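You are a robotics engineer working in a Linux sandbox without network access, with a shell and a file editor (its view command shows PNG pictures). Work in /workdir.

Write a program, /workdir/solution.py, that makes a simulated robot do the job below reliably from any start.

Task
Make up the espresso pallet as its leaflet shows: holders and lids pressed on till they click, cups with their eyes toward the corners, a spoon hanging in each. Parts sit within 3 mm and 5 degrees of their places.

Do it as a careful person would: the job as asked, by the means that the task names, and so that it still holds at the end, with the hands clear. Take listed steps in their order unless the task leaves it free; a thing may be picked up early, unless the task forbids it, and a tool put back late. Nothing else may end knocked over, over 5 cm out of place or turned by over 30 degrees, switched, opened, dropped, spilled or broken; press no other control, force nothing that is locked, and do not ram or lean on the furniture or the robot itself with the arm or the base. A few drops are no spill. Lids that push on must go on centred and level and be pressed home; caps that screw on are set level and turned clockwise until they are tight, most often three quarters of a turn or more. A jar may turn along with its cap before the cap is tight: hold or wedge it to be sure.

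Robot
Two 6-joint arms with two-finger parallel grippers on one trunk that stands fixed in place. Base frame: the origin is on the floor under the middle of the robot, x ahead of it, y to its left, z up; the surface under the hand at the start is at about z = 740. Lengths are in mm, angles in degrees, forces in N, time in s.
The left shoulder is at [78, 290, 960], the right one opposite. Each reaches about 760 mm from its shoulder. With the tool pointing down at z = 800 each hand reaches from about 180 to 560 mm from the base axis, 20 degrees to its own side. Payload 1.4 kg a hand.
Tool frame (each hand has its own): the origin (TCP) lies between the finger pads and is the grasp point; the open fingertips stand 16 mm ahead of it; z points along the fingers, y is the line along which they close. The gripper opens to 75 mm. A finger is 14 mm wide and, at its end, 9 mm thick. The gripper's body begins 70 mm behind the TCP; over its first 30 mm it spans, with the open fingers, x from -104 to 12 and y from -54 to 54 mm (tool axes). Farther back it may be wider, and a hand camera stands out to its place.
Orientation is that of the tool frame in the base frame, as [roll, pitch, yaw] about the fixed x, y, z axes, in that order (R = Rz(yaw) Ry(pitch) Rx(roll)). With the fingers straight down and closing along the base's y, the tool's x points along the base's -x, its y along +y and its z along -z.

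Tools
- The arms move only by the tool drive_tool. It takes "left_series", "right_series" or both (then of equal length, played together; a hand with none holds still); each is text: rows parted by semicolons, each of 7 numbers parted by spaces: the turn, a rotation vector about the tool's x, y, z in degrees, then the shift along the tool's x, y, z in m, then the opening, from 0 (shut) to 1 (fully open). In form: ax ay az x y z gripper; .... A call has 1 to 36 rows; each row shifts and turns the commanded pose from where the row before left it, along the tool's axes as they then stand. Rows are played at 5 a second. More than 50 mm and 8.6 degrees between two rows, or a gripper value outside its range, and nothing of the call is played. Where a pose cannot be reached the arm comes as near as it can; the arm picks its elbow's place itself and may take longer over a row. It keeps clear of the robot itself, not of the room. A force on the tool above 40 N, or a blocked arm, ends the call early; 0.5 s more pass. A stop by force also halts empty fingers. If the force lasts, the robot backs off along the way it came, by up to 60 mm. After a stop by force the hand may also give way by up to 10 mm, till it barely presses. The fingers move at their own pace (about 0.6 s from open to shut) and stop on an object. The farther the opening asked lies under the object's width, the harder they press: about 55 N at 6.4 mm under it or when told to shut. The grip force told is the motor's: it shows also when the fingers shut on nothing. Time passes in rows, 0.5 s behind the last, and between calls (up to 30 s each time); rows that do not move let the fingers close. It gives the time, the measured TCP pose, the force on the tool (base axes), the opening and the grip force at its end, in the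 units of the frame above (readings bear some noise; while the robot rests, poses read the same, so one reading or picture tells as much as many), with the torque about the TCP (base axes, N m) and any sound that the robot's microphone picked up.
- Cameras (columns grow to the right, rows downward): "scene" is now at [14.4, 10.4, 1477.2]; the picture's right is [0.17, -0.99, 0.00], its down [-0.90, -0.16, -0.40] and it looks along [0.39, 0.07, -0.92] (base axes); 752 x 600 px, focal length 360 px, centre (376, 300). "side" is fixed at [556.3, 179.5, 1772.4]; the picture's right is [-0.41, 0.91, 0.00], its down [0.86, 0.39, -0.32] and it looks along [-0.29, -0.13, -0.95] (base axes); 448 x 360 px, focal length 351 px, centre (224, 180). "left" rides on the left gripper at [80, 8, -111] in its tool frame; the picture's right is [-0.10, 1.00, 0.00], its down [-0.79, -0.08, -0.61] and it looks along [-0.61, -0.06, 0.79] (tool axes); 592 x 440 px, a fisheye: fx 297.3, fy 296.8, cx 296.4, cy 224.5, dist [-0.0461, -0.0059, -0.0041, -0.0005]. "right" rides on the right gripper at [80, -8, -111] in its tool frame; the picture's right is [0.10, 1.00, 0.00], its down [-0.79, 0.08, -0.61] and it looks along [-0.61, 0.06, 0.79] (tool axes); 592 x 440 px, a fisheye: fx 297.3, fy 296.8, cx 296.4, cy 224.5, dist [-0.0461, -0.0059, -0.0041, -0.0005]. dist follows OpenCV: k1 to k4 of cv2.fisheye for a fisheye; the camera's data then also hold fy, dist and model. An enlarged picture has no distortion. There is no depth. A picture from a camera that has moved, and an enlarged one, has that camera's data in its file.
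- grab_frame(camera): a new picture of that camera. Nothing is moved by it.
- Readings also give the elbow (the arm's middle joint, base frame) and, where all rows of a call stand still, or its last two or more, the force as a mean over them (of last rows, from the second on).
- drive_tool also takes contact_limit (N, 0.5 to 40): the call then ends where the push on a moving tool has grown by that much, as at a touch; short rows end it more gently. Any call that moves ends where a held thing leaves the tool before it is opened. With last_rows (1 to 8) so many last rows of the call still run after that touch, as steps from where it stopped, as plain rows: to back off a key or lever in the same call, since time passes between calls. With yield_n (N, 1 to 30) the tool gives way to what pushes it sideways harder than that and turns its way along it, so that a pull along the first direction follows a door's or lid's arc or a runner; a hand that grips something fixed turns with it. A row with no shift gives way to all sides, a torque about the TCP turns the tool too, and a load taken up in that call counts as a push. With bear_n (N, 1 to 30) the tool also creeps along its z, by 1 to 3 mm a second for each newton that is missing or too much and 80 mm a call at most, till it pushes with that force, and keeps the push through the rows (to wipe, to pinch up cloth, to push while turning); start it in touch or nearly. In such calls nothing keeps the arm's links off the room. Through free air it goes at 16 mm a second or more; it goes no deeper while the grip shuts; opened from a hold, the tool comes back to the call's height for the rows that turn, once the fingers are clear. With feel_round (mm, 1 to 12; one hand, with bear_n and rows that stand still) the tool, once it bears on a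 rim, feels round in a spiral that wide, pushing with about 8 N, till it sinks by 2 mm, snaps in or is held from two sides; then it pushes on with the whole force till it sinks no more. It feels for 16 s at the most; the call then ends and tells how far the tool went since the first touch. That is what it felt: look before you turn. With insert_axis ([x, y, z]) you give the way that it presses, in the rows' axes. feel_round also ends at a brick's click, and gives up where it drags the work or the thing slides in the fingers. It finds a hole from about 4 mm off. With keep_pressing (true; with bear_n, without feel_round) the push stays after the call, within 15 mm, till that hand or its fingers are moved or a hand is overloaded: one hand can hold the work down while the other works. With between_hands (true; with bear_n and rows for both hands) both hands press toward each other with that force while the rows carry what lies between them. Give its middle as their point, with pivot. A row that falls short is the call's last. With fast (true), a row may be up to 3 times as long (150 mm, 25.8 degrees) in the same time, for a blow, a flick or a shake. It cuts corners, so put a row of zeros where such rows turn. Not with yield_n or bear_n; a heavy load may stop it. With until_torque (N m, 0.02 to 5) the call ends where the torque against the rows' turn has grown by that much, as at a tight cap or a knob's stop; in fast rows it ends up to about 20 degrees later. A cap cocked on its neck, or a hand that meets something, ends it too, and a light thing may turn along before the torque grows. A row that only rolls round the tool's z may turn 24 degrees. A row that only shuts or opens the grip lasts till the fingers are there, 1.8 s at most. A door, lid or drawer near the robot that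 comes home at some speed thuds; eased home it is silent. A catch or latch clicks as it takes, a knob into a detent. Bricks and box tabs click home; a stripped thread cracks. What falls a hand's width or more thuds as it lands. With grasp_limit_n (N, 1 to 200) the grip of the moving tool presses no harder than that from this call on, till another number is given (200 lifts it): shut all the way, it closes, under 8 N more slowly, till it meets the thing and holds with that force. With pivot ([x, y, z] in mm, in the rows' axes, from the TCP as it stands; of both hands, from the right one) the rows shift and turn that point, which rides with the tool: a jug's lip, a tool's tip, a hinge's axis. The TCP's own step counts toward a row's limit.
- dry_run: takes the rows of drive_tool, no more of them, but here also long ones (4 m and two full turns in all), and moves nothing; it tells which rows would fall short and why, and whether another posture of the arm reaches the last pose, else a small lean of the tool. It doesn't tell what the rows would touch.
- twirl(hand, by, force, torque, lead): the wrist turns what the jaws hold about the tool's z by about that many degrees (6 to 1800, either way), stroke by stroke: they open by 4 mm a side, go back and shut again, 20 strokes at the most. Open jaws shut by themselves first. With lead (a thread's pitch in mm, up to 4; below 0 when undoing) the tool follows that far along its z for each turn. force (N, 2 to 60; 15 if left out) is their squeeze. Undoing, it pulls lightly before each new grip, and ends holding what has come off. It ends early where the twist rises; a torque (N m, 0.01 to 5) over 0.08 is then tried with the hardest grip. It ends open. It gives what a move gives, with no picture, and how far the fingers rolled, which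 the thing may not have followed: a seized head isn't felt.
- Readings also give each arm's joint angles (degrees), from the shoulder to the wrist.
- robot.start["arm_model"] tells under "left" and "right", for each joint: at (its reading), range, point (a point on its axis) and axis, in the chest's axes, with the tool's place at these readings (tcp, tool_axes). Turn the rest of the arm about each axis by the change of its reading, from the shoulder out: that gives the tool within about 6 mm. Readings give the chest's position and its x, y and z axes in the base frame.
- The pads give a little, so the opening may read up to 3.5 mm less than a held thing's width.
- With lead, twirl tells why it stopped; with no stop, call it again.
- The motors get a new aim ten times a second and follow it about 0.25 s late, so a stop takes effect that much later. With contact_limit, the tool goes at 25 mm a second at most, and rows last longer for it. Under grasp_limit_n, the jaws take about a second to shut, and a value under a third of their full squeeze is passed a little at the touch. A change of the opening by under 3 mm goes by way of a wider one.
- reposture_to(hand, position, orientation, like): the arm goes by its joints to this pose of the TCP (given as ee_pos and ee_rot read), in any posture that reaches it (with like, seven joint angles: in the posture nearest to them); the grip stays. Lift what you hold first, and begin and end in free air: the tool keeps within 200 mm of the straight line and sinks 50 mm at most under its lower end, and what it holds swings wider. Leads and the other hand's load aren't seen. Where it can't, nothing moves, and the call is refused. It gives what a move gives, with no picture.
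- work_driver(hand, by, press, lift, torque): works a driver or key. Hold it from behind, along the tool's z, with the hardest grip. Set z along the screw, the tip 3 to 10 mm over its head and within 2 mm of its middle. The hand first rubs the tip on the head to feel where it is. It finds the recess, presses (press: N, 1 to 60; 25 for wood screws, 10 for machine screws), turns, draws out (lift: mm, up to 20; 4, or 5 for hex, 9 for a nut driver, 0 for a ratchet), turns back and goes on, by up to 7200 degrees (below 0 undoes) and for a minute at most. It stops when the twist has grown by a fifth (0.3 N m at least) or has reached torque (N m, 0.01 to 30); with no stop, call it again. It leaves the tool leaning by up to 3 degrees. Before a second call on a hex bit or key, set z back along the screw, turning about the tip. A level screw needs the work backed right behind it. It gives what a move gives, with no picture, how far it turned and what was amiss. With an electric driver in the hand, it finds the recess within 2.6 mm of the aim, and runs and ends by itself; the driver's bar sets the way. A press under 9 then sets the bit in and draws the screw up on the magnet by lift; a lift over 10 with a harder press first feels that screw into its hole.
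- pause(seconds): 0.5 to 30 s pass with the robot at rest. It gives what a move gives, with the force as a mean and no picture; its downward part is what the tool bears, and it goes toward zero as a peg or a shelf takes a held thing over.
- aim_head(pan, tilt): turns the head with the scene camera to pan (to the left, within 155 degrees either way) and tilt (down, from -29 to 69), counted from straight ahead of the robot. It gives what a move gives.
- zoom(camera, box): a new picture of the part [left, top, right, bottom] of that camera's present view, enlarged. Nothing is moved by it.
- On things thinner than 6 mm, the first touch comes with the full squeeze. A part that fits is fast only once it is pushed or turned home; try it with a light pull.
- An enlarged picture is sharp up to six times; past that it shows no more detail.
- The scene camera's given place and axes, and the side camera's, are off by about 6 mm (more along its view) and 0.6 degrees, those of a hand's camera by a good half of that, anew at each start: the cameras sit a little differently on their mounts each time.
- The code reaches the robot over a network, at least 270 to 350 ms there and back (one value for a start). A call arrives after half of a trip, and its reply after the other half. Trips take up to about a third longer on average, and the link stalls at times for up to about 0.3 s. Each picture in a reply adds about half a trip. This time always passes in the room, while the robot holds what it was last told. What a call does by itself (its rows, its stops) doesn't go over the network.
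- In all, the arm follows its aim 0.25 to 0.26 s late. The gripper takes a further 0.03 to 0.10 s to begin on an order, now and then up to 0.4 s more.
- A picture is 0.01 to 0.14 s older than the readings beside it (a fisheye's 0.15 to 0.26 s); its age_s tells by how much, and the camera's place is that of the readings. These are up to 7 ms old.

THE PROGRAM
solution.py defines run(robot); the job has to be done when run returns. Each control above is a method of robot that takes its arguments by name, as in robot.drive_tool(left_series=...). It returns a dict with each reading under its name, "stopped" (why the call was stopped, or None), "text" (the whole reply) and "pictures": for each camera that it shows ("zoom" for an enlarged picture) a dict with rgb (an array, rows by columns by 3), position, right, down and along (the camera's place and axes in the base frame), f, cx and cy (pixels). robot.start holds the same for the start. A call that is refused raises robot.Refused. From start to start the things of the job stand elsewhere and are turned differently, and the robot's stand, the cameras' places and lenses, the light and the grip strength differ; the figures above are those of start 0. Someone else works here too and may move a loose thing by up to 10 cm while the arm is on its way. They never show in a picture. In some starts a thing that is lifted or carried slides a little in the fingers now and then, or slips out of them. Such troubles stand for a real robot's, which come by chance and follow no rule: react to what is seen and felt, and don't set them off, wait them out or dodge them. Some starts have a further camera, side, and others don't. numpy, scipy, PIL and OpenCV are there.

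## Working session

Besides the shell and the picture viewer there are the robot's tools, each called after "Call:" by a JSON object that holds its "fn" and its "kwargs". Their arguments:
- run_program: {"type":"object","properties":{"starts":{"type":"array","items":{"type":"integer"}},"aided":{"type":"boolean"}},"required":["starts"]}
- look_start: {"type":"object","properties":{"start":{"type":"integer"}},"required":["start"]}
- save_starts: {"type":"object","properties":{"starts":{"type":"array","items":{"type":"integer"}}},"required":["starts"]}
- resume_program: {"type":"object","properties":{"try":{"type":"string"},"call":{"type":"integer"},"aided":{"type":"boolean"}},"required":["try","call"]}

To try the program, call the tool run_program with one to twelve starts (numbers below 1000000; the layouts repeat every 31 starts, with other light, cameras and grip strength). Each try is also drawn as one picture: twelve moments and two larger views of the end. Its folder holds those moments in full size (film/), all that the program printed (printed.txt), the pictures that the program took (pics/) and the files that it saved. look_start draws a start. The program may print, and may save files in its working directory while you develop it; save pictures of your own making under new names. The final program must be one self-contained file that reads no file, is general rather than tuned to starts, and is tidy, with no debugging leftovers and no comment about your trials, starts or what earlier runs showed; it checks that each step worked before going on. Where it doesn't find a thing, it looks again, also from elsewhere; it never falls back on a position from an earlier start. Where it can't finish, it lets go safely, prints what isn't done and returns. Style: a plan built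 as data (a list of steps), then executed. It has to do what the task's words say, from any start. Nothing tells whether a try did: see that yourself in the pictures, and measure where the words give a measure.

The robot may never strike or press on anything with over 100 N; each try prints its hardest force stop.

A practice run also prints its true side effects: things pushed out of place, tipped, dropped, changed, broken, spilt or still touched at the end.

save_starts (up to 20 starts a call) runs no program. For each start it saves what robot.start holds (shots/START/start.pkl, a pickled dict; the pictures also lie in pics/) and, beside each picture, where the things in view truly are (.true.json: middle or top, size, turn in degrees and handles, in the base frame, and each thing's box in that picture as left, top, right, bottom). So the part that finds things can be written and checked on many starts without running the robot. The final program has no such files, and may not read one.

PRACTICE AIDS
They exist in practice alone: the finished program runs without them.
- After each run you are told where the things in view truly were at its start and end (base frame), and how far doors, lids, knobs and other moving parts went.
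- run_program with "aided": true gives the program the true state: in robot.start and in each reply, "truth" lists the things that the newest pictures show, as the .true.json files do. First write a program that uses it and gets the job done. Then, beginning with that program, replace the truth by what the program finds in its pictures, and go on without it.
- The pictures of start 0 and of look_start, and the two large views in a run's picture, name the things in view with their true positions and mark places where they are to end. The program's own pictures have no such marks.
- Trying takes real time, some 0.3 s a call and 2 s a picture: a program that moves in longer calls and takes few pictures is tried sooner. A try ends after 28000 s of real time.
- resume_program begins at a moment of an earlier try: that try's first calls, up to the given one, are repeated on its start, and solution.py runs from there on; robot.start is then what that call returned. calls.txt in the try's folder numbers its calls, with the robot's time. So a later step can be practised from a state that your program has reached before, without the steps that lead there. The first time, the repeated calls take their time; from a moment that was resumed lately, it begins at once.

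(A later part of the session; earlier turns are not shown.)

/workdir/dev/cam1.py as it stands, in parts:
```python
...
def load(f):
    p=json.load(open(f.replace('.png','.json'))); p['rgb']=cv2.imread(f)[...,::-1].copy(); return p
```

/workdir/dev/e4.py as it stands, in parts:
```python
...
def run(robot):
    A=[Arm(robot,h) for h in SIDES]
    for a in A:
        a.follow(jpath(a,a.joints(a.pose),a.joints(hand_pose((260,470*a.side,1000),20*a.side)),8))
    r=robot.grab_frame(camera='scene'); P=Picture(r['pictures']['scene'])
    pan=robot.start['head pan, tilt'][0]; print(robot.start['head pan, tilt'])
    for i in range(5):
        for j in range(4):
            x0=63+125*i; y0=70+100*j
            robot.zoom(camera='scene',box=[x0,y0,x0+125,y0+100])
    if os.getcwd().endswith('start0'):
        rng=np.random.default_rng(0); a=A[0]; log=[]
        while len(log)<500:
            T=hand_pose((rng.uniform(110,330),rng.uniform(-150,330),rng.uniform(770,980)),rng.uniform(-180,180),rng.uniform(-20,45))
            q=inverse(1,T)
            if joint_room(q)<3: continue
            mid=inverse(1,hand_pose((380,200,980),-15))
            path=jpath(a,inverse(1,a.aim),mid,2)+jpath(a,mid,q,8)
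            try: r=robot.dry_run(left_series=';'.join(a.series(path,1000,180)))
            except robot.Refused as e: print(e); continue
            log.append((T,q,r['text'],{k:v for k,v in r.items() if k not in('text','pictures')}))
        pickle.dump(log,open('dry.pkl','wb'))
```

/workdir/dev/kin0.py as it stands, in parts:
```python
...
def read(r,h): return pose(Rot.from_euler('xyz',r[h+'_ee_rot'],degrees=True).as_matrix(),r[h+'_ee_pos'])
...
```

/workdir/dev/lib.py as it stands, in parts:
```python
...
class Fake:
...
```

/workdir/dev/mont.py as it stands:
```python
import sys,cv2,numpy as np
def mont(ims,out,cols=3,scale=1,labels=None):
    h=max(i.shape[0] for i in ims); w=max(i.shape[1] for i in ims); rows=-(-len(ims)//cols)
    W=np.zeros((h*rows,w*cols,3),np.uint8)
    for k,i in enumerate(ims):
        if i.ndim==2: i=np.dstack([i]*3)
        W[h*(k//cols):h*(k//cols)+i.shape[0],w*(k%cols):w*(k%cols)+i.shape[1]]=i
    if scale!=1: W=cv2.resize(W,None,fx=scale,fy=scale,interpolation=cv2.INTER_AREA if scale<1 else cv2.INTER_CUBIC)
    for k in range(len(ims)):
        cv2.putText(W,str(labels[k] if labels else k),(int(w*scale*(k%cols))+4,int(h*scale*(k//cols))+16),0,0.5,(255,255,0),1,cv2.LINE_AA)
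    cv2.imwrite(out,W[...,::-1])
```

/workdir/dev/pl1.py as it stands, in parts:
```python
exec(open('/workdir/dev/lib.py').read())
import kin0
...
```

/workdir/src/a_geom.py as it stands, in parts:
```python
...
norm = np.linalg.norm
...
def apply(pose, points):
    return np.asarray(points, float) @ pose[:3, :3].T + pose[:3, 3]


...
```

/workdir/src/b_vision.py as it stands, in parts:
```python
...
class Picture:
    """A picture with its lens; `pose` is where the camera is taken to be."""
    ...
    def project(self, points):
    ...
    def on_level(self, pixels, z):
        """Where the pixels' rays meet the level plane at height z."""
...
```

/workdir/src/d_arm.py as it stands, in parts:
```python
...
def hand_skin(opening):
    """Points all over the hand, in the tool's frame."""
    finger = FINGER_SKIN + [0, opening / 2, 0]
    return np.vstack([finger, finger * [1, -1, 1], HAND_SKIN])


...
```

```bash
cd /workdir; python3 - <<'EOF'
import sys,glob; sys.path.insert(0,'dev')
from mont import mont; import cv2,pickle
ims=[cv2.imread(sorted(glob.glob(f'runs/008_start{i}/pics/*_scene.png'))[-1])[40:440,90:660,::-1] for i in range(12)]
mont(ims,'pics/m.png',3)
log=pickle.load(open('runs/008_start0/dry.pkl','rb'))
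import collections,re
print(log[0][2]); print(log[0][3])
k=0
for l in log:
    if 'body' in l[2]:
        print(l[2]); print(l[3]); k+=1
        if k>2: break
print(sum('body' in l[2] for l in log))
EOF
```

```text
every row is in reach
{'stopped': None, 'every row is in reach': '', 'truth': [{'name': 'pallet plate', 'centre': [235.0, 50.0, 756.0], 'size': [170.0, 170.0, 31.0], 'yaw': -85.0, 'tilt': 0, 'foot_top_z': [740.0, 771.0]}, {'name': 'espresso cup', 'centre': [212.0, 211.0, 779.0], 'size': [68.0, 51.0, 78.0], 'yaw': 21.0, 'tilt': 0, 'foot_top_z': [740.0, 818.0]}, {'name': 'mocha spoon', 'centre': [488.0, -71.0, 789.0], 'size': [5.0, 20.0, 82.0], 'yaw': 170.0, 'tilt': 0, 'foot_top_z': [748.0, 830.0]}, {'name': 'espresso cup', 'centre': [242.0, 318.0, 779.0], 'size': [68.0, 51.0, 78.0], 'yaw': -113.0, 'tilt': 0, 'foot_top_z': [740.0, 818.0]}, {'name': 'mocha spoon', 'centre': [481.0, -108.0, 789.0], 'size': [5.0, 20.0, 82.0], 'yaw': 170.0, 'tilt': 0, 'foot_top_z': [748.0, 830.0]}, {'name': 'espresso cup', 'centre': [312.0, 217.0, 779.0], 'size': [68.0, 51.0, 78.0], 'yaw': -64.0, 'tilt': 0, 'foot_top_z': [740.0, 818.0]}, {'name': 'mocha spoon', 'centre': [474.0, -146.0, 789.0], 'size': [5.0, 20.0, 82.0], 'yaw': 170.0, 'tilt': 0, 'foot_top_z': [748.0, 830.0]}, {'name': 'espresso cup', 'centre': [433.0, 369.0, 779.0], 'size': [68.0, 51.0, 78.0], 'yaw': -88.0, 'tilt': 0, 'foot_top_z': [740.0, 818.0]}, {'name': 'mocha spoon', 'centre': [467.0, -183.0, 789.0], 'size': [5.0, 20.0, 82.0], 'yaw': 170.0, 'tilt': 0, 'foot_top_z': [748.0, 830.0]}, {'name': 'cup holder', 'centre': [217.0, -129.0, 752.0], 'size': [57.0, 57.0, 25.0], 'yaw': -65.0, 'tilt': 0, 'foot_top_z': [740.0, 765.0]}, {'name': 'espresso lid', 'centre': [517.0, 325.0, 748.0], 'size': [60.0, 58.0, 16.0], 'yaw':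 -93.0, 'tilt': 0, 'foot_top_z': [740.0, 756.0]}, {'name': 'cup holder', 'centre': [202.0, -234.0, 752.0], 'size': [57.0, 57.0, 25.0], 'yaw': 125.0, 'tilt': 0, 'foot_top_z': [740.0, 765.0]}, {'name': 'espresso lid', 'centre': [331.0, 313.0, 748.0], 'size': [60.0, 58.0, 16.0], 'yaw': 75.0, 'tilt': 0, 'foot_top_z': [740.0, 756.0]}, {'name': 'cup holder', 'centre': [361.0, -155.0, 752.0], 'size': [57.0, 57.0, 25.0], 'yaw': 107.0, 'tilt': 0, 'foot_top_z': [740.0, 765.0]}, {'name': 'espresso lid', 'centre': [463.0, 123.0, 748.0], 'size': [60.0, 58.0, 16.0], 'yaw': -152.0, 'tilt': 0, 'foot_top_z': [740.0, 756.0]}, {'name': 'cup holder', 'centre': [396.0, -278.0, 752.0], 'size': [57.0, 57.0, 25.0], 'yaw': -117.0, 'tilt': 0, 'foot_top_z': [740.0, 765.0]}]}
left hand would fall short: row 10 (row 10: the arm would meet the robot's body; short by 23.0 mm and 5.0 degrees; no clear posture reaches the last pose from here; it does with the tool turned by [14.0, 27.0, -3.0] degrees about the base axes)
{'stopped': None, 'left hand would fall short': "row 10 (row 10: the arm would meet the robot's body; short by 23.0 mm and 5.0 degrees; no clear posture reaches the last pose from here; it does with the tool turned by [14.0, 27.0, -3.0] degrees about the base axes)", 'truth': [{'name': 'pallet plate', 'centre': [235.0, 50.0, 756.0], 'size': [170.0, 170.0, 31.0], 'yaw': -85.0, 'tilt': 0, 'foot_top_z': [740.0, 771.0]}, {'name': 'espresso cup', 'centre': [212.0, 211.0, 779.0], 'size': [68.0, 51.0, 78.0], 'yaw': 21.0, 'tilt': 0, 'foot_top_z': [740.0, 818.0]}, {'name': 'mocha spoon', 'centre': [488.0, -71.0, 789.0], 'size': [5.0, 20.0, 82.0], 'yaw': 170.0, 'tilt': 0, 'foot_top_z': [748.0, 830.0]}, {'name': 'espresso cup', 'centre': [242.0, 318.0, 779.0], 'size': [68.0, 51.0, 78.0], 'yaw': -113.0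, 'tilt': 0, 'foot_top_z': [740.0, 818.0]}, {'name': 'mocha spoon', 'centre': [481.0, -108.0, 789.0], 'size': [5.0, 20.0, 82.0], 'yaw': 170.0, 'tilt': 0, 'foot_top_z': [748.0, 830.0]}, {'name': 'espresso cup', 'centre': [312.0, 217.0, 779.0], 'size': [68.0, 51.0, 78.0], 'yaw': -64.0, 'tilt': 0, 'foot_top_z': [740.0, 818.0]}, {'name': 'mocha spoon', 'centre': [474.0, -146.0, 789.0], 'size': [5.0, 20.0, 82.0], 'yaw': 170.0, 'tilt': 0, 'foot_top_z': [748.0, 830.0]}, {'name': 'espresso cup', 'centre': [433.0, 369.0, 779.0], 'size': [68.0, 51.0, 78.0], 'yaw': -88.0, 'tilt': 0, 'foot_top_z': [740.0, 818.0]}, {'name': 'mocha spoon', 'centre': [467.0, -183.0, 789.0], 'size': [5.0, 20.0, 82.0], 'yaw': 170.0, 'tilt': 0, 'foot_top_z': [748.0, 830.0]}, {'name': 'cup holder', 'centre': [217.0, -129.0, 752.0], 'size': [57.0, 57.0, 25.0], 'yaw': -65.0, 'tilt': 0, 'foot_top_z': [740.0, 765.0]}, {'name': 'espresso lid', 'centre': [517.0, 325.0, 748.0], 'size': [60.0, 58.0, 16.0], 'yaw': -93.0, 'tilt': 0, 'foot_top_z': [740.0, 756.0]}, {'name': 'cup holder', 'centre': [202.0, -234.0, 752.0], 'size': [57.0, 57.0, 25.0], 'yaw': 125.0, 'tilt': 0, 'foot_top_z': [740.0, 765.0]}, {'name': 'espresso lid', 'centre': [331.0, 313.0, 748.0], 'size': [60.0, 58.0, 16.0], 'yaw': 75.0, 'tilt': 0, 'foot_top_z': [740.0, 756.0]}, {'name': 'cup holder', 'centre': [361.0, -155.0, 752.0], 'size': [57.0, 57.0, 25.0], 'yaw': 107.0, 'tilt': 0, 'foot_top_z': [740.0, 765.0]}, {'name': 'espresso lid', 'centre': [463.0, 123.0, 748.0], 'size': [60.0, 58.0, 16.0], 'yaw': -152.0, 'tilt': 0, 'foot_top_z': [740.0, 756.0]}, {'name': 'cup holder', 'centre': [396.0, -278.0, 752.0], 'size': [57.0, 57.0, 25.0], 'yaw': -117.0, 'tilt': 0, 'foot_top_z': [740.0, 765.0]}]}
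left hand would fall short: row 9, 10 (row 9: the arm would meet the robot's body; short by 4.0 mm and 2.0 degrees; no clear posture reaches the last pose from here)
{'stopped': None, 'left hand would fall short': "row 9, 10 (row 9: the arm would meet the robot's body; short by 4.0 mm and 2.0 degrees; no clear posture reaches the last pose from here)", 'truth': [{'name': 'pallet plate', 'centre': [235.0, 50.0, 756.0], 'size': [170.0, 170.0, 31.0], 'yaw': -85.0, 'tilt': 0, 'foot_top_z': [740.0, 771.0]}, {'name': 'espresso cup', 'centre': [212.0, 211.0, 779.0], 'size': [68.0, 51.0, 78.0], 'yaw': 21.0, 'tilt': 0, 'foot_top_z': [740.0, 818.0]}, {'name': 'mocha spoon', 'centre': [488.0, -71.0, 789.0], 'size': [5.0, 20.0, 82.0], 'yaw': 170.0, 'tilt': 0, 'foot_top_z': [748.0, 830.0]}, {'name': 'espresso cup', 'centre': [242.0, 318.0, 779.0], 'size': [68.0, 51.0, 78.0], 'yaw': -113.0, 'tilt': 0, 'foot_top_z': [740.0, 818.0]}, {'name': 'mocha spoon', 'centre': [481.0, -108.0, 789.0], 'size': [5.0, 20.0, 82.0], 'yaw': 170.0, 'tilt': 0, 'foot_top_z': [748.0, 830.0]}, {'name': 'espresso cup', 'centre': [312.0, 217.0, 779.0], 'size': [68.0, 51.0, 78.0], 'yaw': -64.0, 'tilt': 0, 'foot_top_z': [740.0, 818.0]}, {'name': 'mocha spoon', 'centre': [474.0, -146.0, 789.0], 'size': [5.0, 20.0, 82.0], 'yaw': 170.0, 'tilt': 0, 'foot_top_z': [748.0, 830.0]}, {'name': 'espresso cup', 'centre': [433.0, 369.0, 779.0], 'size': [68.0, 51.0, 78.0], 'yaw': -88.0, 'tilt': 0, 'foot_top_z': [740.0, 818.0]}, {'name': 'mocha spoon', 'centre': [467.0, -183.0, 789.0], 'size': [5.0, 20.0, 82.0], 'yaw': 170.0, 'tilt': 0, 'foot_top_z': [748.0, 830.0]}, {'name': 'cup holder', 'centre': [217.0, -129.0, 752.0], 'size': [57.0, 57.0, 25.0], 'yaw': -65.0, 'tilt': 0, 'foot_top_z': [740.0, 765.0]}, {'name': 'espresso lid',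 'centre': [517.0, 325.0, 748.0], 'size': [60.0, 58.0, 16.0], 'yaw': -93.0, 'tilt': 0, 'foot_top_z': [740.0, 756.0]}, {'name': 'cup holder', 'centre': [202.0, -234.0, 752.0], 'size': [57.0, 57.0, 25.0], 'yaw': 125.0, 'tilt': 0, 'foot_top_z': [740.0, 765.0]}, {'name': 'espresso lid', 'centre': [331.0, 313.0, 748.0], 'size': [60.0, 58.0, 16.0], 'yaw': 75.0, 'tilt': 0, 'foot_top_z': [740.0, 756.0]}, {'name': 'cup holder', 'centre': [361.0, -155.0, 752.0], 'size': [57.0, 57.0, 25.0], 'yaw': 107.0, 'tilt': 0, 'foot_top_z': [740.0, 765.0]}, {'name': 'espresso lid', 'centre': [463.0, 123.0, 748.0], 'size': [60.0, 58.0, 16.0], 'yaw': -152.0, 'tilt': 0, 'foot_top_z': [740.0, 756.0]}, {'name': 'cup holder', 'centre': [396.0, -278.0, 752.0], 'size': [57.0, 57.0, 25.0], 'yaw': -117.0, 'tilt': 0, 'foot_top_z': [740.0, 765.0]}]}
left hand would fall short: row 9, 10 (row 9: the arm would meet the robot's body; short by 33.0 mm and 13.0 degrees; no clear posture reaches the last pose from here)
{'stopped': None, 'left hand would fall short': "row 9, 10 (row 9: the arm would meet the robot's body; short by 33.0 mm and 13.0 degrees; no clear posture reaches the last pose from here)", 'truth': [{'name': 'pallet plate', 'centre': [235.0, 50.0, 756.0], 'size': [170.0, 170.0, 31.0], 'yaw': -85.0, 'tilt': 0, 'foot_top_z': [740.0, 771.0]}, {'name': 'espresso cup', 'centre': [212.0, 211.0, 779.0], 'size': [68.0, 51.0, 78.0], 'yaw': 21.0, 'tilt': 0, 'foot_top_z': [740.0, 818.0]}, {'name': 'mocha spoon', 'centre': [488.0, -71.0, 789.0], 'size': [5.0, 20.0, 82.0], 'yaw': 170.0, 'tilt': 0, 'foot_top_z': [748.0, 830.0]}, {'name': 'espresso cup', 'centre': [242.0, 318.0, 779.0], 'size': [68.0, 51.0, 78.0], 'yaw': -113.0, 'tilt': 0, 'foot_top_z': [740.0, 818.0]}, {'name': 'mocha spoon', 'centre': [481.0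, -108.0, 789.0], 'size': [5.0, 20.0, 82.0], 'yaw': 170.0, 'tilt': 0, 'foot_top_z': [748.0, 830.0]}, {'name': 'espresso cup', 'centre': [312.0, 217.0, 779.0], 'size': [68.0, 51.0, 78.0], 'yaw': -64.0, 'tilt': 0, 'foot_top_z': [740.0, 818.0]}, {'name': 'mocha spoon', 'centre': [474.0, -146.0, 789.0], 'size': [5.0, 20.0, 82.0], 'yaw': 170.0, 'tilt': 0, 'foot_top_z': [748.0, 830.0]}, {'name': 'espresso cup', 'centre': [433.0, 369.0, 779.0], 'size': [68.0, 51.0, 78.0], 'yaw': -88.0, 'tilt': 0, 'foot_top_z': [740.0, 818.0]}, {'name': 'mocha spoon', 'centre': [467.0, -183.0, 789.0], 'size': [5.0, 20.0, 82.0], 'yaw': 170.0, 'tilt': 0, 'foot_top_z': [748.0, 830.0]}, {'name': 'cup holder', 'centre': [217.0, -129.0, 752.0], 'size': [57.0, 57.0, 25.0], 'yaw': -65.0, 'tilt': 0, 'foot_top_z': [740.0, 765.0]}, {'name': 'espresso lid', 'centre': [517.0, 325.0, 748.0], 'size': [60.0, 58.0, 16.0], 'yaw': -93.0, 'tilt': 0, 'foot_top_z': [740.0, 756.0]}, {'name': 'cup holder', 'centre': [202.0, -234.0, 752.0], 'size': [57.0, 57.0, 25.0], 'yaw': 125.0, 'tilt': 0, 'foot_top_z': [740.0, 765.0]}, {'name': 'espresso lid', 'centre': [331.0, 313.0, 748.0], 'size': [60.0, 58.0, 16.0], 'yaw': 75.0, 'tilt': 0, 'foot_top_z': [740.0, 756.0]}, {'name': 'cup holder', 'centre': [361.0, -155.0, 752.0], 'size': [57.0, 57.0, 25.0], 'yaw': 107.0, 'tilt': 0, 'foot_top_z': [740.0, 765.0]}, {'name': 'espresso lid', 'centre': [463.0, 123.0, 748.0], 'size': [60.0, 58.0, 16.0], 'yaw': -152.0, 'tilt': 0, 'foot_top_z': [740.0, 756.0]}, {'name': 'cup holder', 'centre': [396.0, -278.0, 752.0], 'size': [57.0, 57.0, 25.0], 'yaw': -117.0, 'tilt': 0, 'foot_top_z': [740.0, 765.0]}]}
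147
```

View /workdir/pics/m.png

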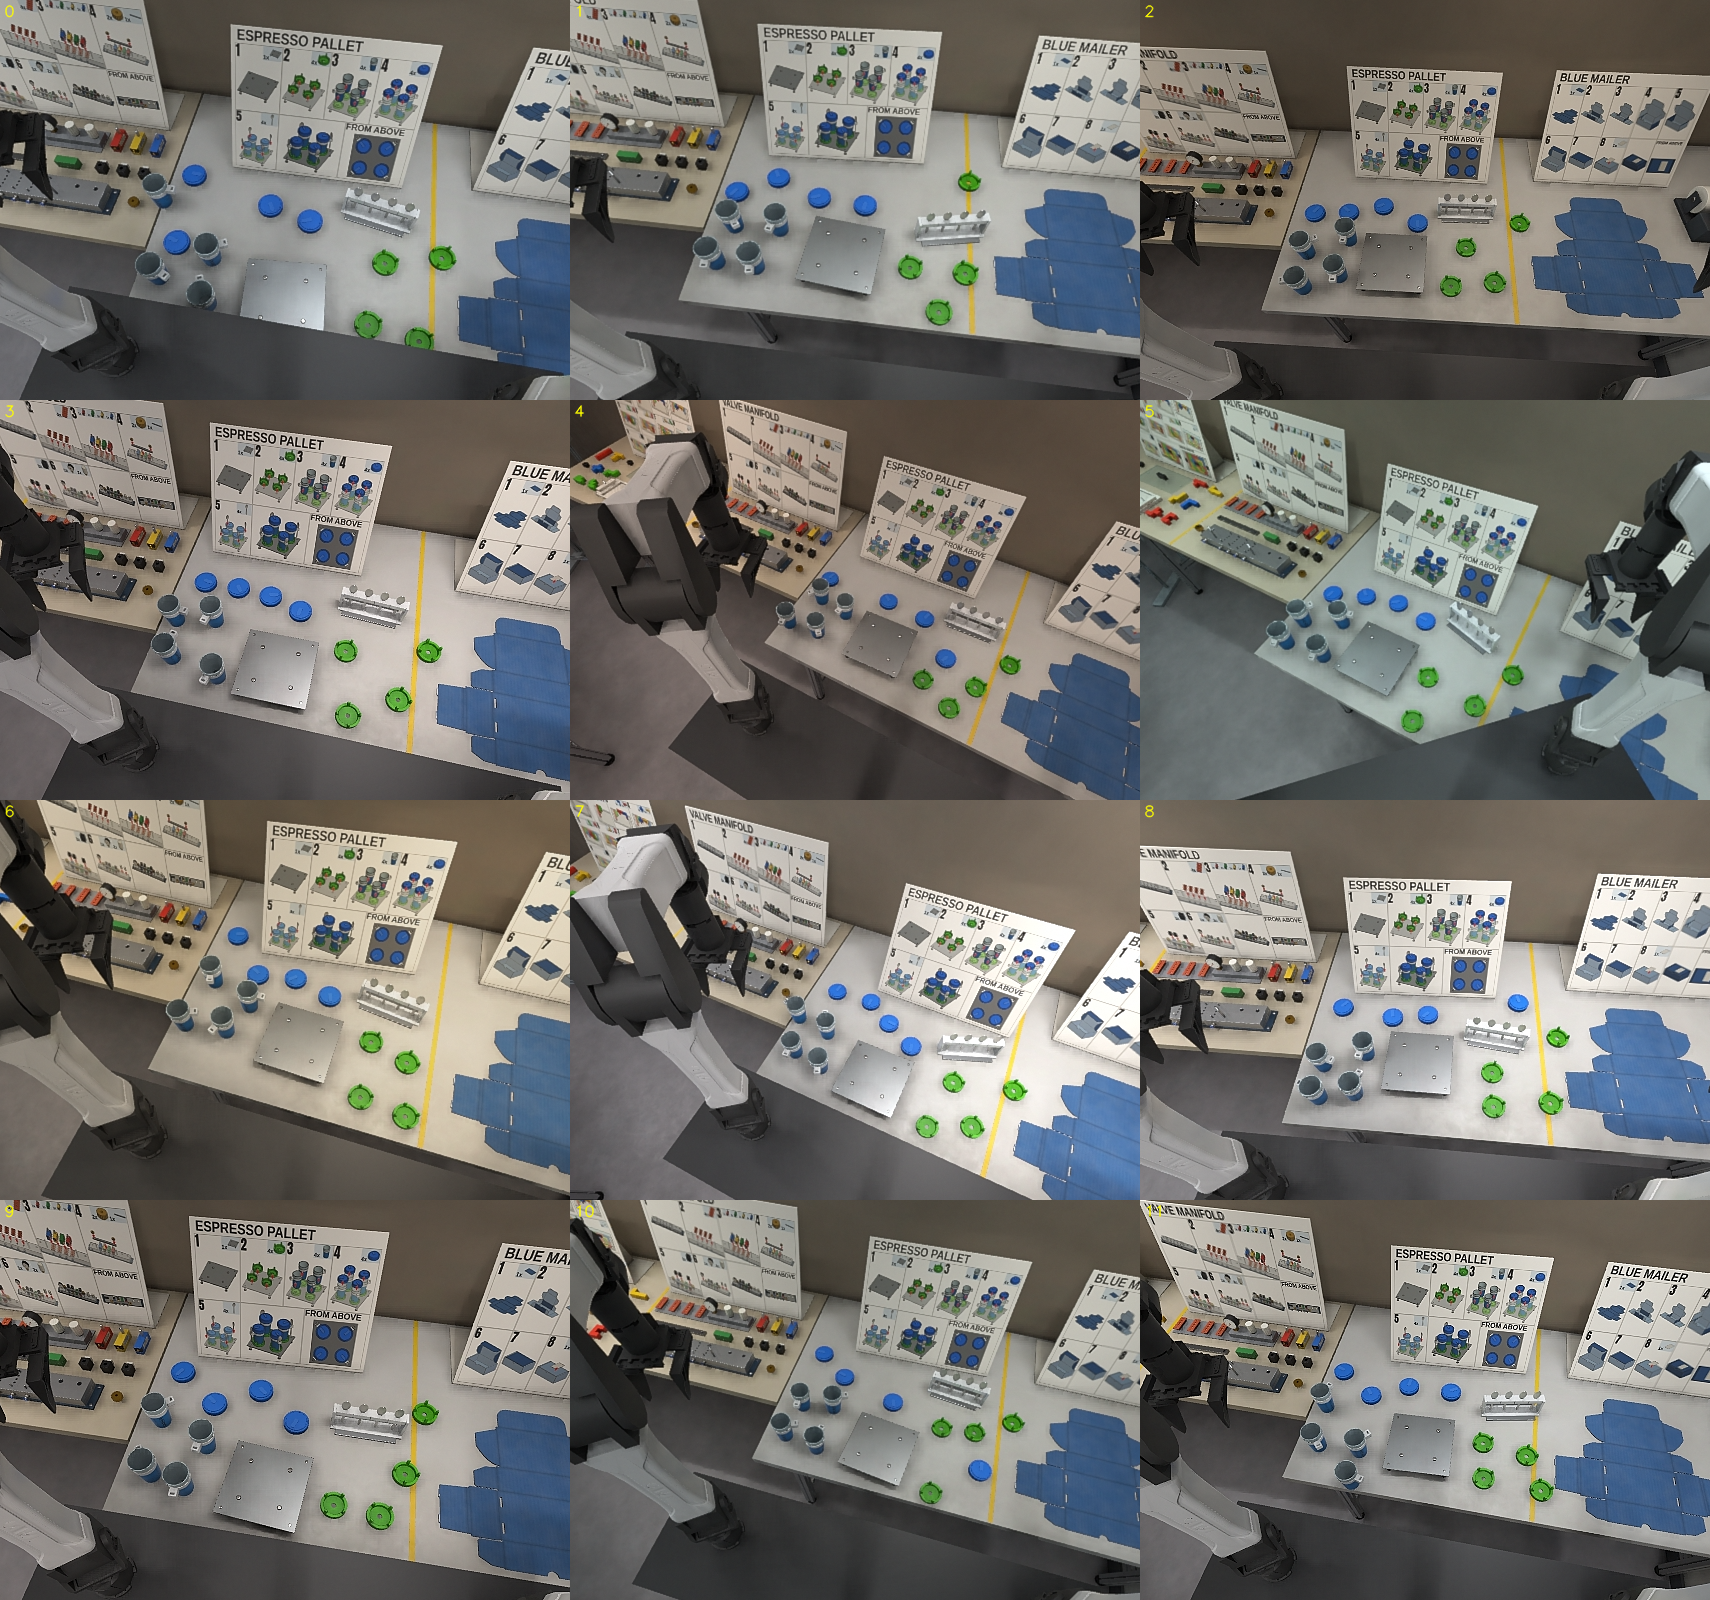

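```bash
cd /workdir; cat > dev/body.py <<'EOF'
exec(open('/workdir/dev/lib.py').read())
import re
log=pickle.load(open('/workdir/runs/008_start0/dry.pkl','rb'))
rows=[]
for T,q,text,_ in log:
    last=bool(re.search(r'short: row [\d, ]*10 ',text))
    ok='every' in text
    rows.append((T,q,ok,last,'body' in text,text))
import collections
print(collections.Counter((r[2],r[3],r[4]) for r in rows))
print([r[5] for r in rows if not r[2] and not r[4]][:4])
P=Picture(Fake(0).start['pictures']['scene'])
for z in (760,800,850,893,920): print(z,P.on_level([[96,470],[140,340],[330,364],[540,398],[662,415]],z)[:,:2].round().tolist())
sk=hand_skin(75)
import matplotlib; matplotlib.use('Agg'); import matplotlib.pyplot as plt
fig,ax=plt.subplots(1,3,figsize=(17,7))
for T,q,ok,last,body,text in rows:
    W=apply(T,sk); 
    if ok:
        ax[0].plot(W[:,0],W[:,2],'g.',ms=1); ax[1].plot(W[:,0],W[:,1],'g.',ms=1)
        ax[2].plot(*T[[0,2],3],'g.')
    elif last and body: ax[2].plot(*T[[0,2],3],'r.')
for T,q,ok,last,body,text in rows:
    if last and body:
        W=apply(T,sk); k=np.argmin(W[:,0]); ax[0].plot(W[k,0],W[k,2],'r.'); ax[1].plot(W[k,0],W[k,1],'r.')
for a in ax: a.grid(); a.set_aspect('equal')
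plt.tight_layout(); plt.savefig('/workdir/pics/m.png',dpi=90)
EOF
python3 dev/body.py
```

```text
Counter({(True, False, False): 353, (False, True, True): 147})
[]
760 [[-92.0, 503.0], [150.0, 529.0], [168.0, 130.0], [172.0, -287.0], [179.0, -515.0]]
800 [[-86.0, 475.0], [143.0, 500.0], [159.0, 123.0], [163.0, -270.0], [170.0, -486.0]]
850 [[-79.0, 441.0], [133.0, 464.0], [149.0, 115.0], [152.0, -249.0], [159.0, -449.0]]
893 [[-73.0, 411.0], [125.0, 433.0], [139.0, 108.0], [143.0, -231.0], [149.0, -418.0]]
920 [[-69.0, 393.0], [120.0, 413.0], [134.0, 103.0], [137.0, -220.0], [142.0, -398.0]]Traceback (most recent call last):
  File "/workdir/dev/body.py", line 15, in <module>
    import matplotlib; matplotlib.use('Agg'); import matplotlib.pyplot as plt
    ^^^^^^^^^^^^^^^^^
ModuleNotFoundError: No module named 'matplotlib'
```

View /workdir/pics/m.png

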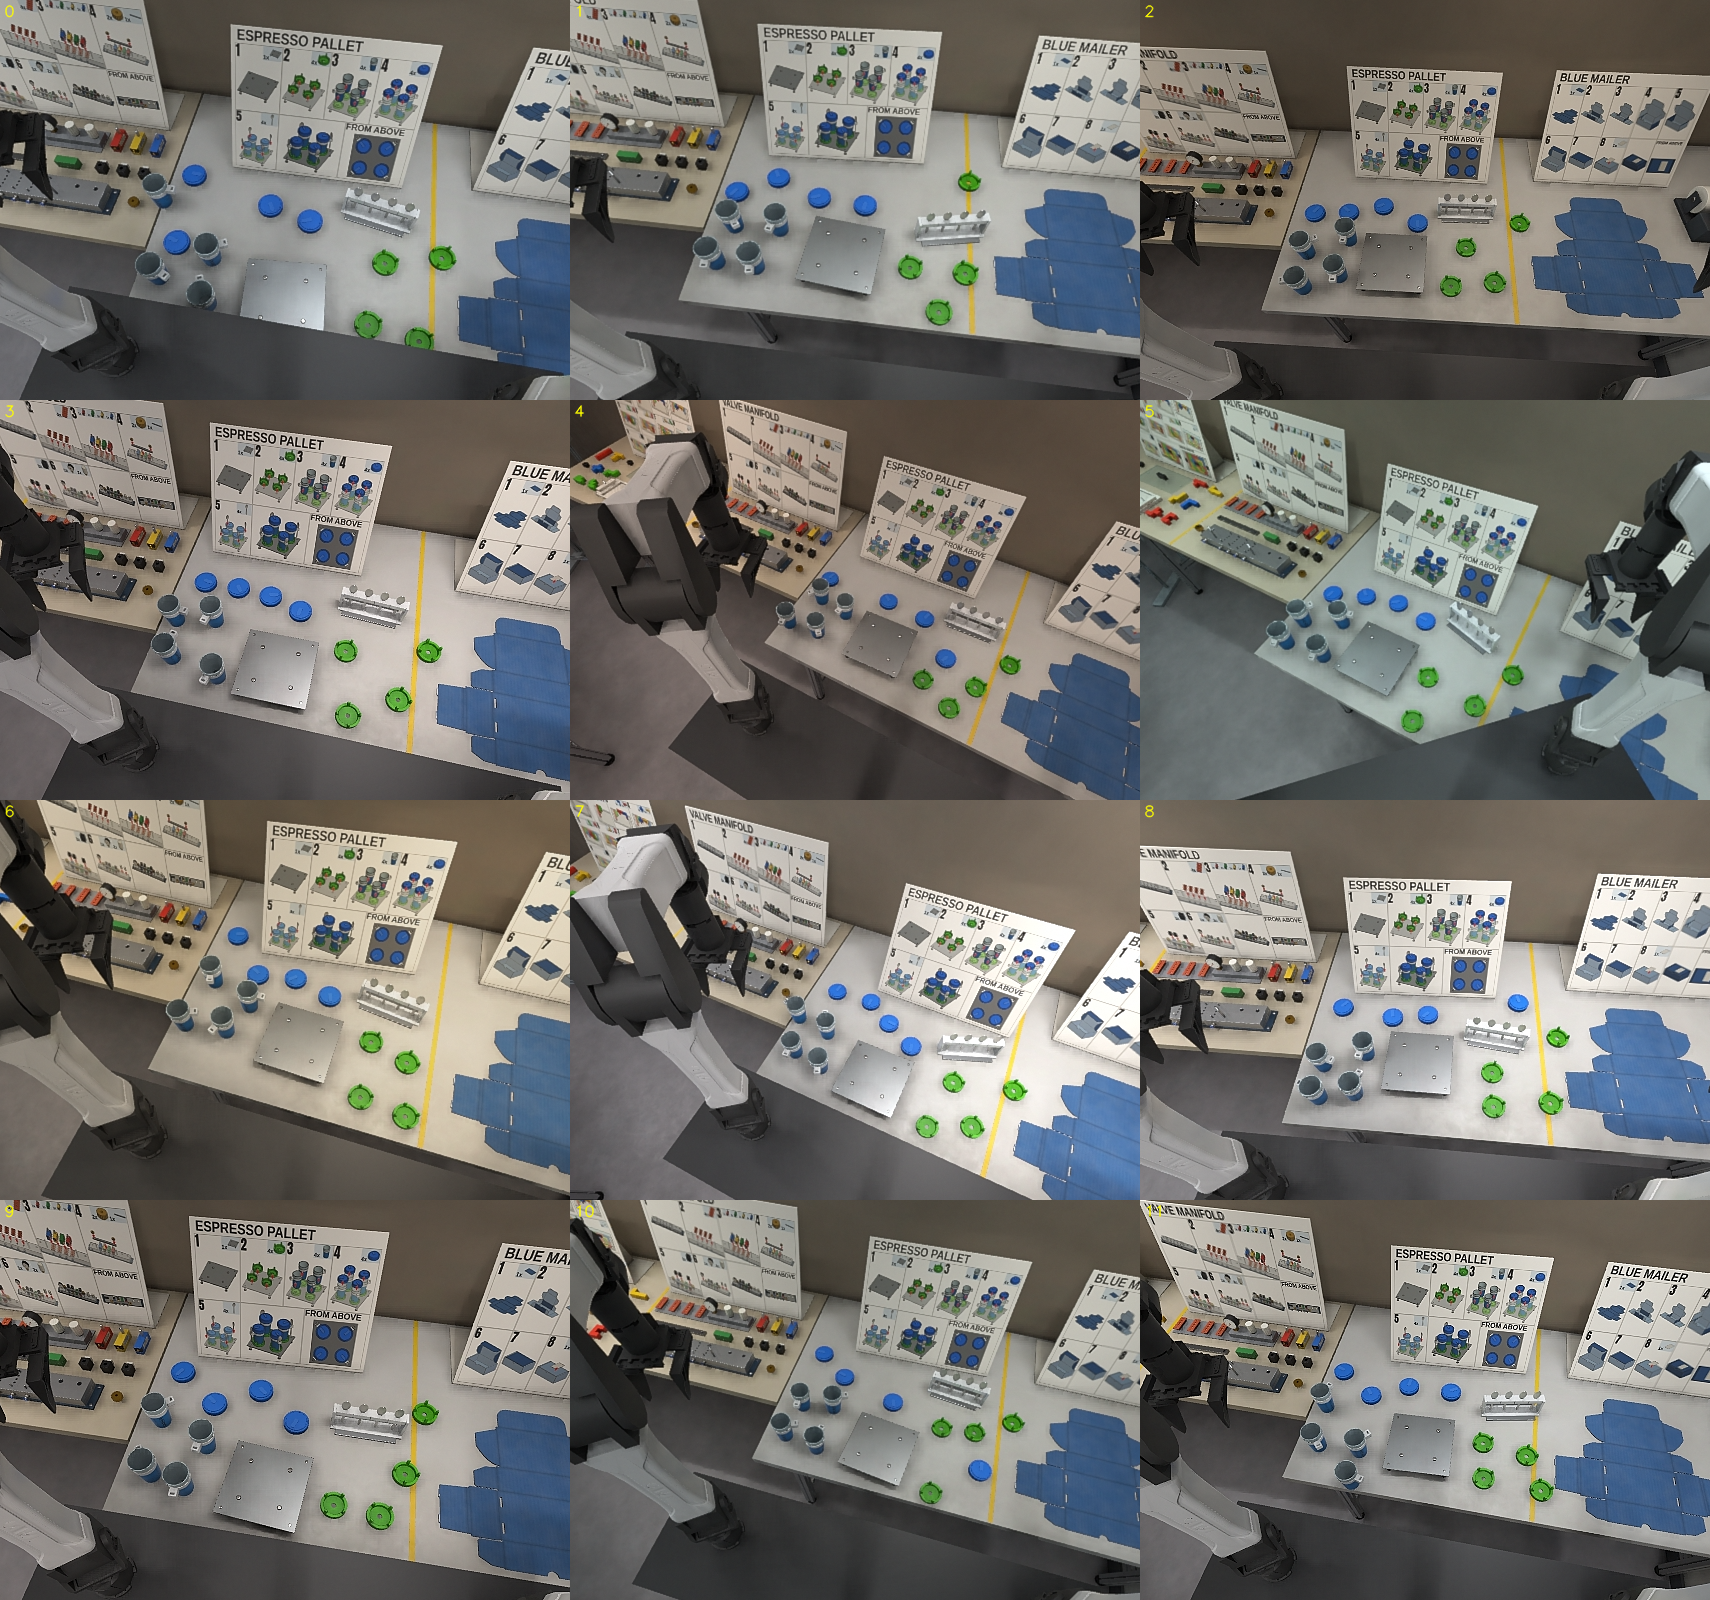

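```bash
cd /workdir; cat > dev/body.py <<'EOF'
exec(open('/workdir/dev/lib.py').read())
import re
log=pickle.load(open('/workdir/runs/008_start0/dry.pkl','rb'))
ok=np.array(['every' in l[2] for l in log])
W=np.array([apply(l[0],hand_skin(75)) for l in log])
res=[]
for x1 in (130,140,150):
  for z1 in (880,890,900,910):
    for z0 in (700,820,850,870,885):
        if z0>=z1: continue
        d=norm(np.stack([np.maximum(W[...,0]-x1,0),np.maximum(np.maximum(W[...,2]-z1,z0-W[...,2]),0)],-1),axis=-1).min(1)
        thr=np.sort(d[~ok])[-3]; res.append(((d[ok]<=thr).sum(),x1,z0,z1,np.sort(d[~ok])[-8:].round(),np.sort(d[ok])[:8].round()))
res.sort(key=lambda r:r[0])
for r in res[:8]: print(r)
_,x1,z0,z1,*_=res[0]
d=norm(np.stack([np.maximum(W[...,0]-x1,0),np.maximum(np.maximum(W[...,2]-z1,z0-W[...,2]),0)],-1),axis=-1).min(1)
for k in np.argsort(-d*~ok)[:6]: print(d[k].round(),log[k][0][:3,3],log[k][1],log[k][2][26:130])
EOF
python3 dev/body.py
```

```text
(np.int64(94), 130, 700, 910, array([18., 18., 19., 20., 20., 20., 21., 25.]), array([0., 0., 0., 0., 0., 0., 0., 0.]))
(np.int64(94), 130, 820, 910, array([18., 18., 19., 20., 20., 20., 21., 25.]), array([0., 0., 0., 0., 0., 0., 0., 0.]))
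(np.int64(94), 130, 850, 910, array([19., 19., 20., 20., 20., 20., 21., 25.]), array([0., 0., 0., 0., 0., 0., 0., 0.]))
(np.int64(96), 140, 700, 910, array([ 8.,  9.,  9., 13., 13., 15., 19., 20.]), array([0., 0., 0., 0., 0., 0., 0., 0.]))
(np.int64(96), 140, 820, 910, array([ 8.,  9.,  9., 13., 13., 15., 19., 20.]), array([0., 0., 0., 0., 0., 0., 0., 0.]))
(np.int64(96), 140, 850, 910, array([ 9., 10., 13., 13., 13., 15., 19., 20.]), array([0., 0., 0., 0., 0., 0., 0., 0.]))
(np.int64(99), 130, 700, 900, array([18., 19., 21., 25., 27., 27., 30., 30.]), array([0., 0., 0., 0., 0., 0., 0., 0.]))
(np.int64(99), 130, 820, 900, array([18., 19., 21., 25., 27., 27., 30., 30.]), array([0., 0., 0., 0., 0., 0., 0., 0.]))
25.0 [ 222.84 -127.42  790.48] [ 67.67  33.91 111.06   0.49  83.45  -9.41] : row 10 (row 10: the arm would meet the robot's body; short by 15.0 mm and 3.0 degrees; no clear postur
21.0 [150.25 312.25 938.19] [-26.28 -67.1  146.47  72.18  72.79 -28.63] : row 10 (row 10: the arm would meet the robot's body; short by 31.0 mm and 5.0 degrees; no clear postur
20.0 [163.26 235.92 946.46] [ 25.23 -60.06 145.07  62.99  81.81 -12.84] : row 10 (row 10: the arm would meet the robot's body; short by 32.0 mm and 6.0 degrees; no clear postur
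20.0 [135.32 301.22 946.84] [  3.49 -44.32 138.46  78.03  87.64 -16.64] : row 10 (row 10: the arm would meet the robot's body; short by 6.0 mm and 0.0 degrees; no clear posture
20.0 [159.01 286.08 934.02] [-28.47 -75.4  150.32  72.65  60.02 -38.19] : row 9, 10 (row 9: the arm would meet the robot's body; short by 16.0 mm and 3.0 degrees; no clear post
19.0 [208.53  45.17 834.37] [ 57.01   6.54 132.79  23.16  75.97 -37.53] : row 10 (row 10: the arm would meet the robot's body; short by 12.0 mm and 4.0 degrees; no clear postur
```

```bash
cd /workdir; cat > dev/body.py <<'EOF'
exec(open('/workdir/dev/lib.py').read())
import re
log=pickle.load(open('/workdir/runs/008_start0/dry.pkl','rb'))
ok=np.array(['every' in l[2] for l in log])
# triangulate the board's front edge and corners from the side camera and scene camera
F=Fake(0); ims=[]
for n in (0,3,8):
  F=Fake(n)
  for cam in ('side','left'):
    if cam not in F.start['pictures']: continue
    P=Picture(F.start['pictures'][cam]); im=P.image.clip(0,255).astype(np.uint8).copy()
    for z,x1,y1,col in ((893,140,420,(255,0,0)),(760,172,520,(0,255,0))):
        for y in np.linspace(-y1,y1,60):
            q=P.project(np.array([x1,y,z],float)); cv2.circle(im,tuple(int(v) for v in q),1,col,-1)
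    ims.append(im)
mont(ims[:3],'/workdir/pics/m.png',3)
T=np.array([l[0] for l in log])
feats={}
for nm,p in dict(tcp=(0,0,0),tip=(0,0,16),cam=(80,0,-111),palm=(-44,0,-85),back=(-104,0,-85),wrist=(-44,0,-166)).items():
    W=T[:,:3,:3]@np.array(p,float)+T[:,:3,3]
    print(nm)
    for z0 in range(740,1120,40):
        m=(W[:,2]>=z0)&(W[:,2]<z0+40)
        if (m&ok).any(): print('  z',z0,'ok min x',np.sort(W[m&ok,0])[:4].round(),' bad max x',np.sort(W[m&~ok,0])[-3:].round())
EOF
python3 dev/body.py
```

```text
tcp
  z 740 ok min x [223. 236. 268. 276.]  bad max x [248. 252. 272.]
  z 780 ok min x [182. 188. 197. 199.]  bad max x [255. 256. 265.]
  z 820 ok min x [177. 192. 193. 198.]  bad max x [228. 235. 250.]
  z 860 ok min x [113. 114. 117. 123.]  bad max x [201. 205. 242.]
  z 900 ok min x [117. 129. 131. 134.]  bad max x [150. 159. 179.]
  z 940 ok min x [113. 113. 113. 114.]  bad max x [135. 163.]
tip
  z 740 ok min x [185. 193. 197. 199.]  bad max x [260. 263. 281.]
  z 780 ok min x [176. 181. 200. 210.]  bad max x [252. 260. 268.]
  z 820 ok min x [168. 191. 192. 198.]  bad max x [199. 208. 237.]
  z 860 ok min x [111. 113. 113. 117.]  bad max x [177. 208. 249.]
  z 900 ok min x [108. 113. 118. 120.]  bad max x [169. 170. 178.]
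  z 940 ok min x [111. 114. 116. 121.]  bad max x []
cam
  z 780 ok min x [204. 284.]  bad max x [143. 151. 152.]
  z 820 ok min x [218. 223. 237. 242.]  bad max x [241. 259. 295.]
  z 860 ok min x [ 67.  82.  99. 105.]  bad max x [269. 269. 270.]
  z 900 ok min x [20. 60. 60. 63.]  bad max x [281. 295. 297.]
  z 940 ok min x [11. 56. 86. 87.]  bad max x [244. 259. 283.]
  z 980 ok min x [36. 45. 51. 62.]  bad max x [156. 181. 238.]
  z 1020 ok min x [33. 45. 49. 61.]  bad max x [ 46. 138.]
  z 1060 ok min x [ 52.  84.  92. 118.]  bad max x []
  z 1100 ok min x [ 72. 165.]  bad max x []
palm
  z 820 ok min x [246. 247. 261. 267.]  bad max x [212. 219. 233.]
  z 860 ok min x [230. 236. 237. 238.]  bad max x [256. 256. 261.]
  z 900 ok min x [183. 189. 204. 212.]  bad max x [212. 221. 231.]
  z 940 ok min x [109. 122. 122. 124.]  bad max x [222. 234. 240.]
  z 980 ok min x [ 50.  70.  93. 104.]  bad max x [162. 177. 181.]
  z 1020 ok min x [ 65. 102. 112. 119.]  bad max x [141. 156. 165.]
  z 1060 ok min x [112. 126. 155. 169.]  bad max x []
back
  z 820 ok min x [237. 247. 256. 259.]  bad max x [218. 237. 246.]
  z 860 ok min x [196. 239. 245. 252.]  bad max x [268. 282. 286.]
  z 900 ok min x [ 66. 129. 156. 182.]  bad max x [302. 303. 306.]
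  z 940 ok min x [ 52. 117. 125. 130.]  bad max x [260. 272. 277.]
  z 980 ok min x [-3. 33. 33. 69.]  bad max x [234. 263. 292.]
  z 1020 ok min x [16. 69. 85. 99.]  bad max x [129. 176. 221.]
  z 1060 ok min x [ 53.  75. 100. 113.]  bad max x [176. 191. 195.]
  z 1100 ok min x [108. 213. 227. 286.]  bad max x []
wrist
  z 900 ok min x [249. 261. 265. 265.]  bad max x [211. 214. 229.]
  z 940 ok min x [230. 232. 236. 236.]  bad max x [230. 235. 240.]
  z 980 ok min x [113. 130. 153. 172.]  bad max x [218. 223. 231.]
  z 1020 ok min x [ 59.  85.  98. 112.]  bad max x [202. 225. 249.]
  z 1060 ok min x [28. 52. 74. 89.]  bad max x [156. 167. 187.]
  z 1100 ok min x [ 55.  71. 114. 123.]  bad max x [ 97. 123. 154.]
```

```bash
cd /workdir; cat > dev/body.py <<'EOF'
exec(open('/workdir/dev/lib.py').read())
from scipy.optimize import differential_evolution
log=pickle.load(open('/workdir/runs/008_start0/dry.pkl','rb'))
ok=np.array(['every' in l[2] for l in log]); T=np.array([l[0] for l in log]); Q=np.array([l[1] for l in log])
def dist(p,x1,z1):
    W=T[:,:3,:3]@np.array(p,float)+T[:,:3,3]
    return norm(np.c_[np.maximum(W[:,0]-x1,0),np.maximum(W[:,2]-z1,0)],axis=1)
def marg(v):
    x1,z1,r1,xa,za,r2,r3=v
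    return np.minimum.reduce([dist((xa,0,za),x1,z1)-r1,dist((-44,0,-166),x1,z1)-r2,dist((0,0,0),x1,z1)-r3])
def cost(v):
    m=marg(v)*np.where(ok,1,-1); return np.log1p(np.maximum(0,2-m)).sum()
r=differential_evolution(cost,[(120,200),(740,920),(20,160),(-70,20),(-130,-30),(20,200),(0,80)],seed=0,maxiter=300,tol=1e-4)
m=marg(r.x); print(r.x,r.fun,np.sort(m[ok])[:12],np.sort(m[~ok])[-12:])
for k in list(np.argsort(np.where(ok,1e9,-m))[:8])+list(np.argsort(np.where(ok,m,1e9))[:8]): print(ok[k],m[k].round(),T[k,:3,3],Q[k].round())
EOF
python3 dev/body.py
```

```text
[153.37 846.95  59.94 -26.29 -35.13 125.69  29.26] 92.2585413850731 [-6.08 -3.61 -1.71 -1.44  1.34  2.    2.    2.    2.02  2.47  2.97  3.71] [27.59 30.31 31.49 32.54 45.1  48.16 54.94 57.99 61.98 62.81 70.63 70.74]
False 71.0 [163.26 235.92 946.46] [ 25. -60. 145.  63.  82. -13.]
False 71.0 [135.32 301.22 946.84] [  3. -44. 138.  78.  88. -17.]
False 63.0 [241.7  277.8  881.79] [  6. -37. 154.  35.  87.  -5.]
False 62.0 [150.25 312.25 938.19] [-26. -67. 146.  72.  73. -29.]
False 58.0 [159.01 286.08 934.02] [-28. -75. 150.  73.  60. -38.]
False 55.0 [110.84 169.66 931.15] [ 74. -60. 150.  55.  96.   9.]
False 48.0 [179.45 260.47 919.84] [ -11.  -28.  141.   79.   55. -111.]
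False 45.0 [137.62 262.72 921.31] [  6. -47. 145.  82.  95.  96.]
True -6.0 [176.55 -21.48 834.62] [ 63.  29. 102.  50.  88.  53.]
True -4.0 [181.92 134.98 812.71] [ 46.  11. 135.  37.  88.  31.]
True -2.0 [156.15 150.56 874.36] [ 36. -27. 151.  45.  54. -73.]
True -1.0 [272.87 -96.5  794.43] [ 62.  30. 123. -17.  92.   2.]
True 1.0 [153.85  57.49 877.55] [ 61. -11. 140.  30.  67. -45.]
True 2.0 [223.45 152.89 773.12] [ 39.  10. 146.  17.  98.  53.]
True 2.0 [188.87 130.87 883.58] [ 79. -12. 143.  49. 108. -90.]
True 2.0 [191.89 -48.54 855.94] [ 81.  13. 126.  14. 127.  49.]
```

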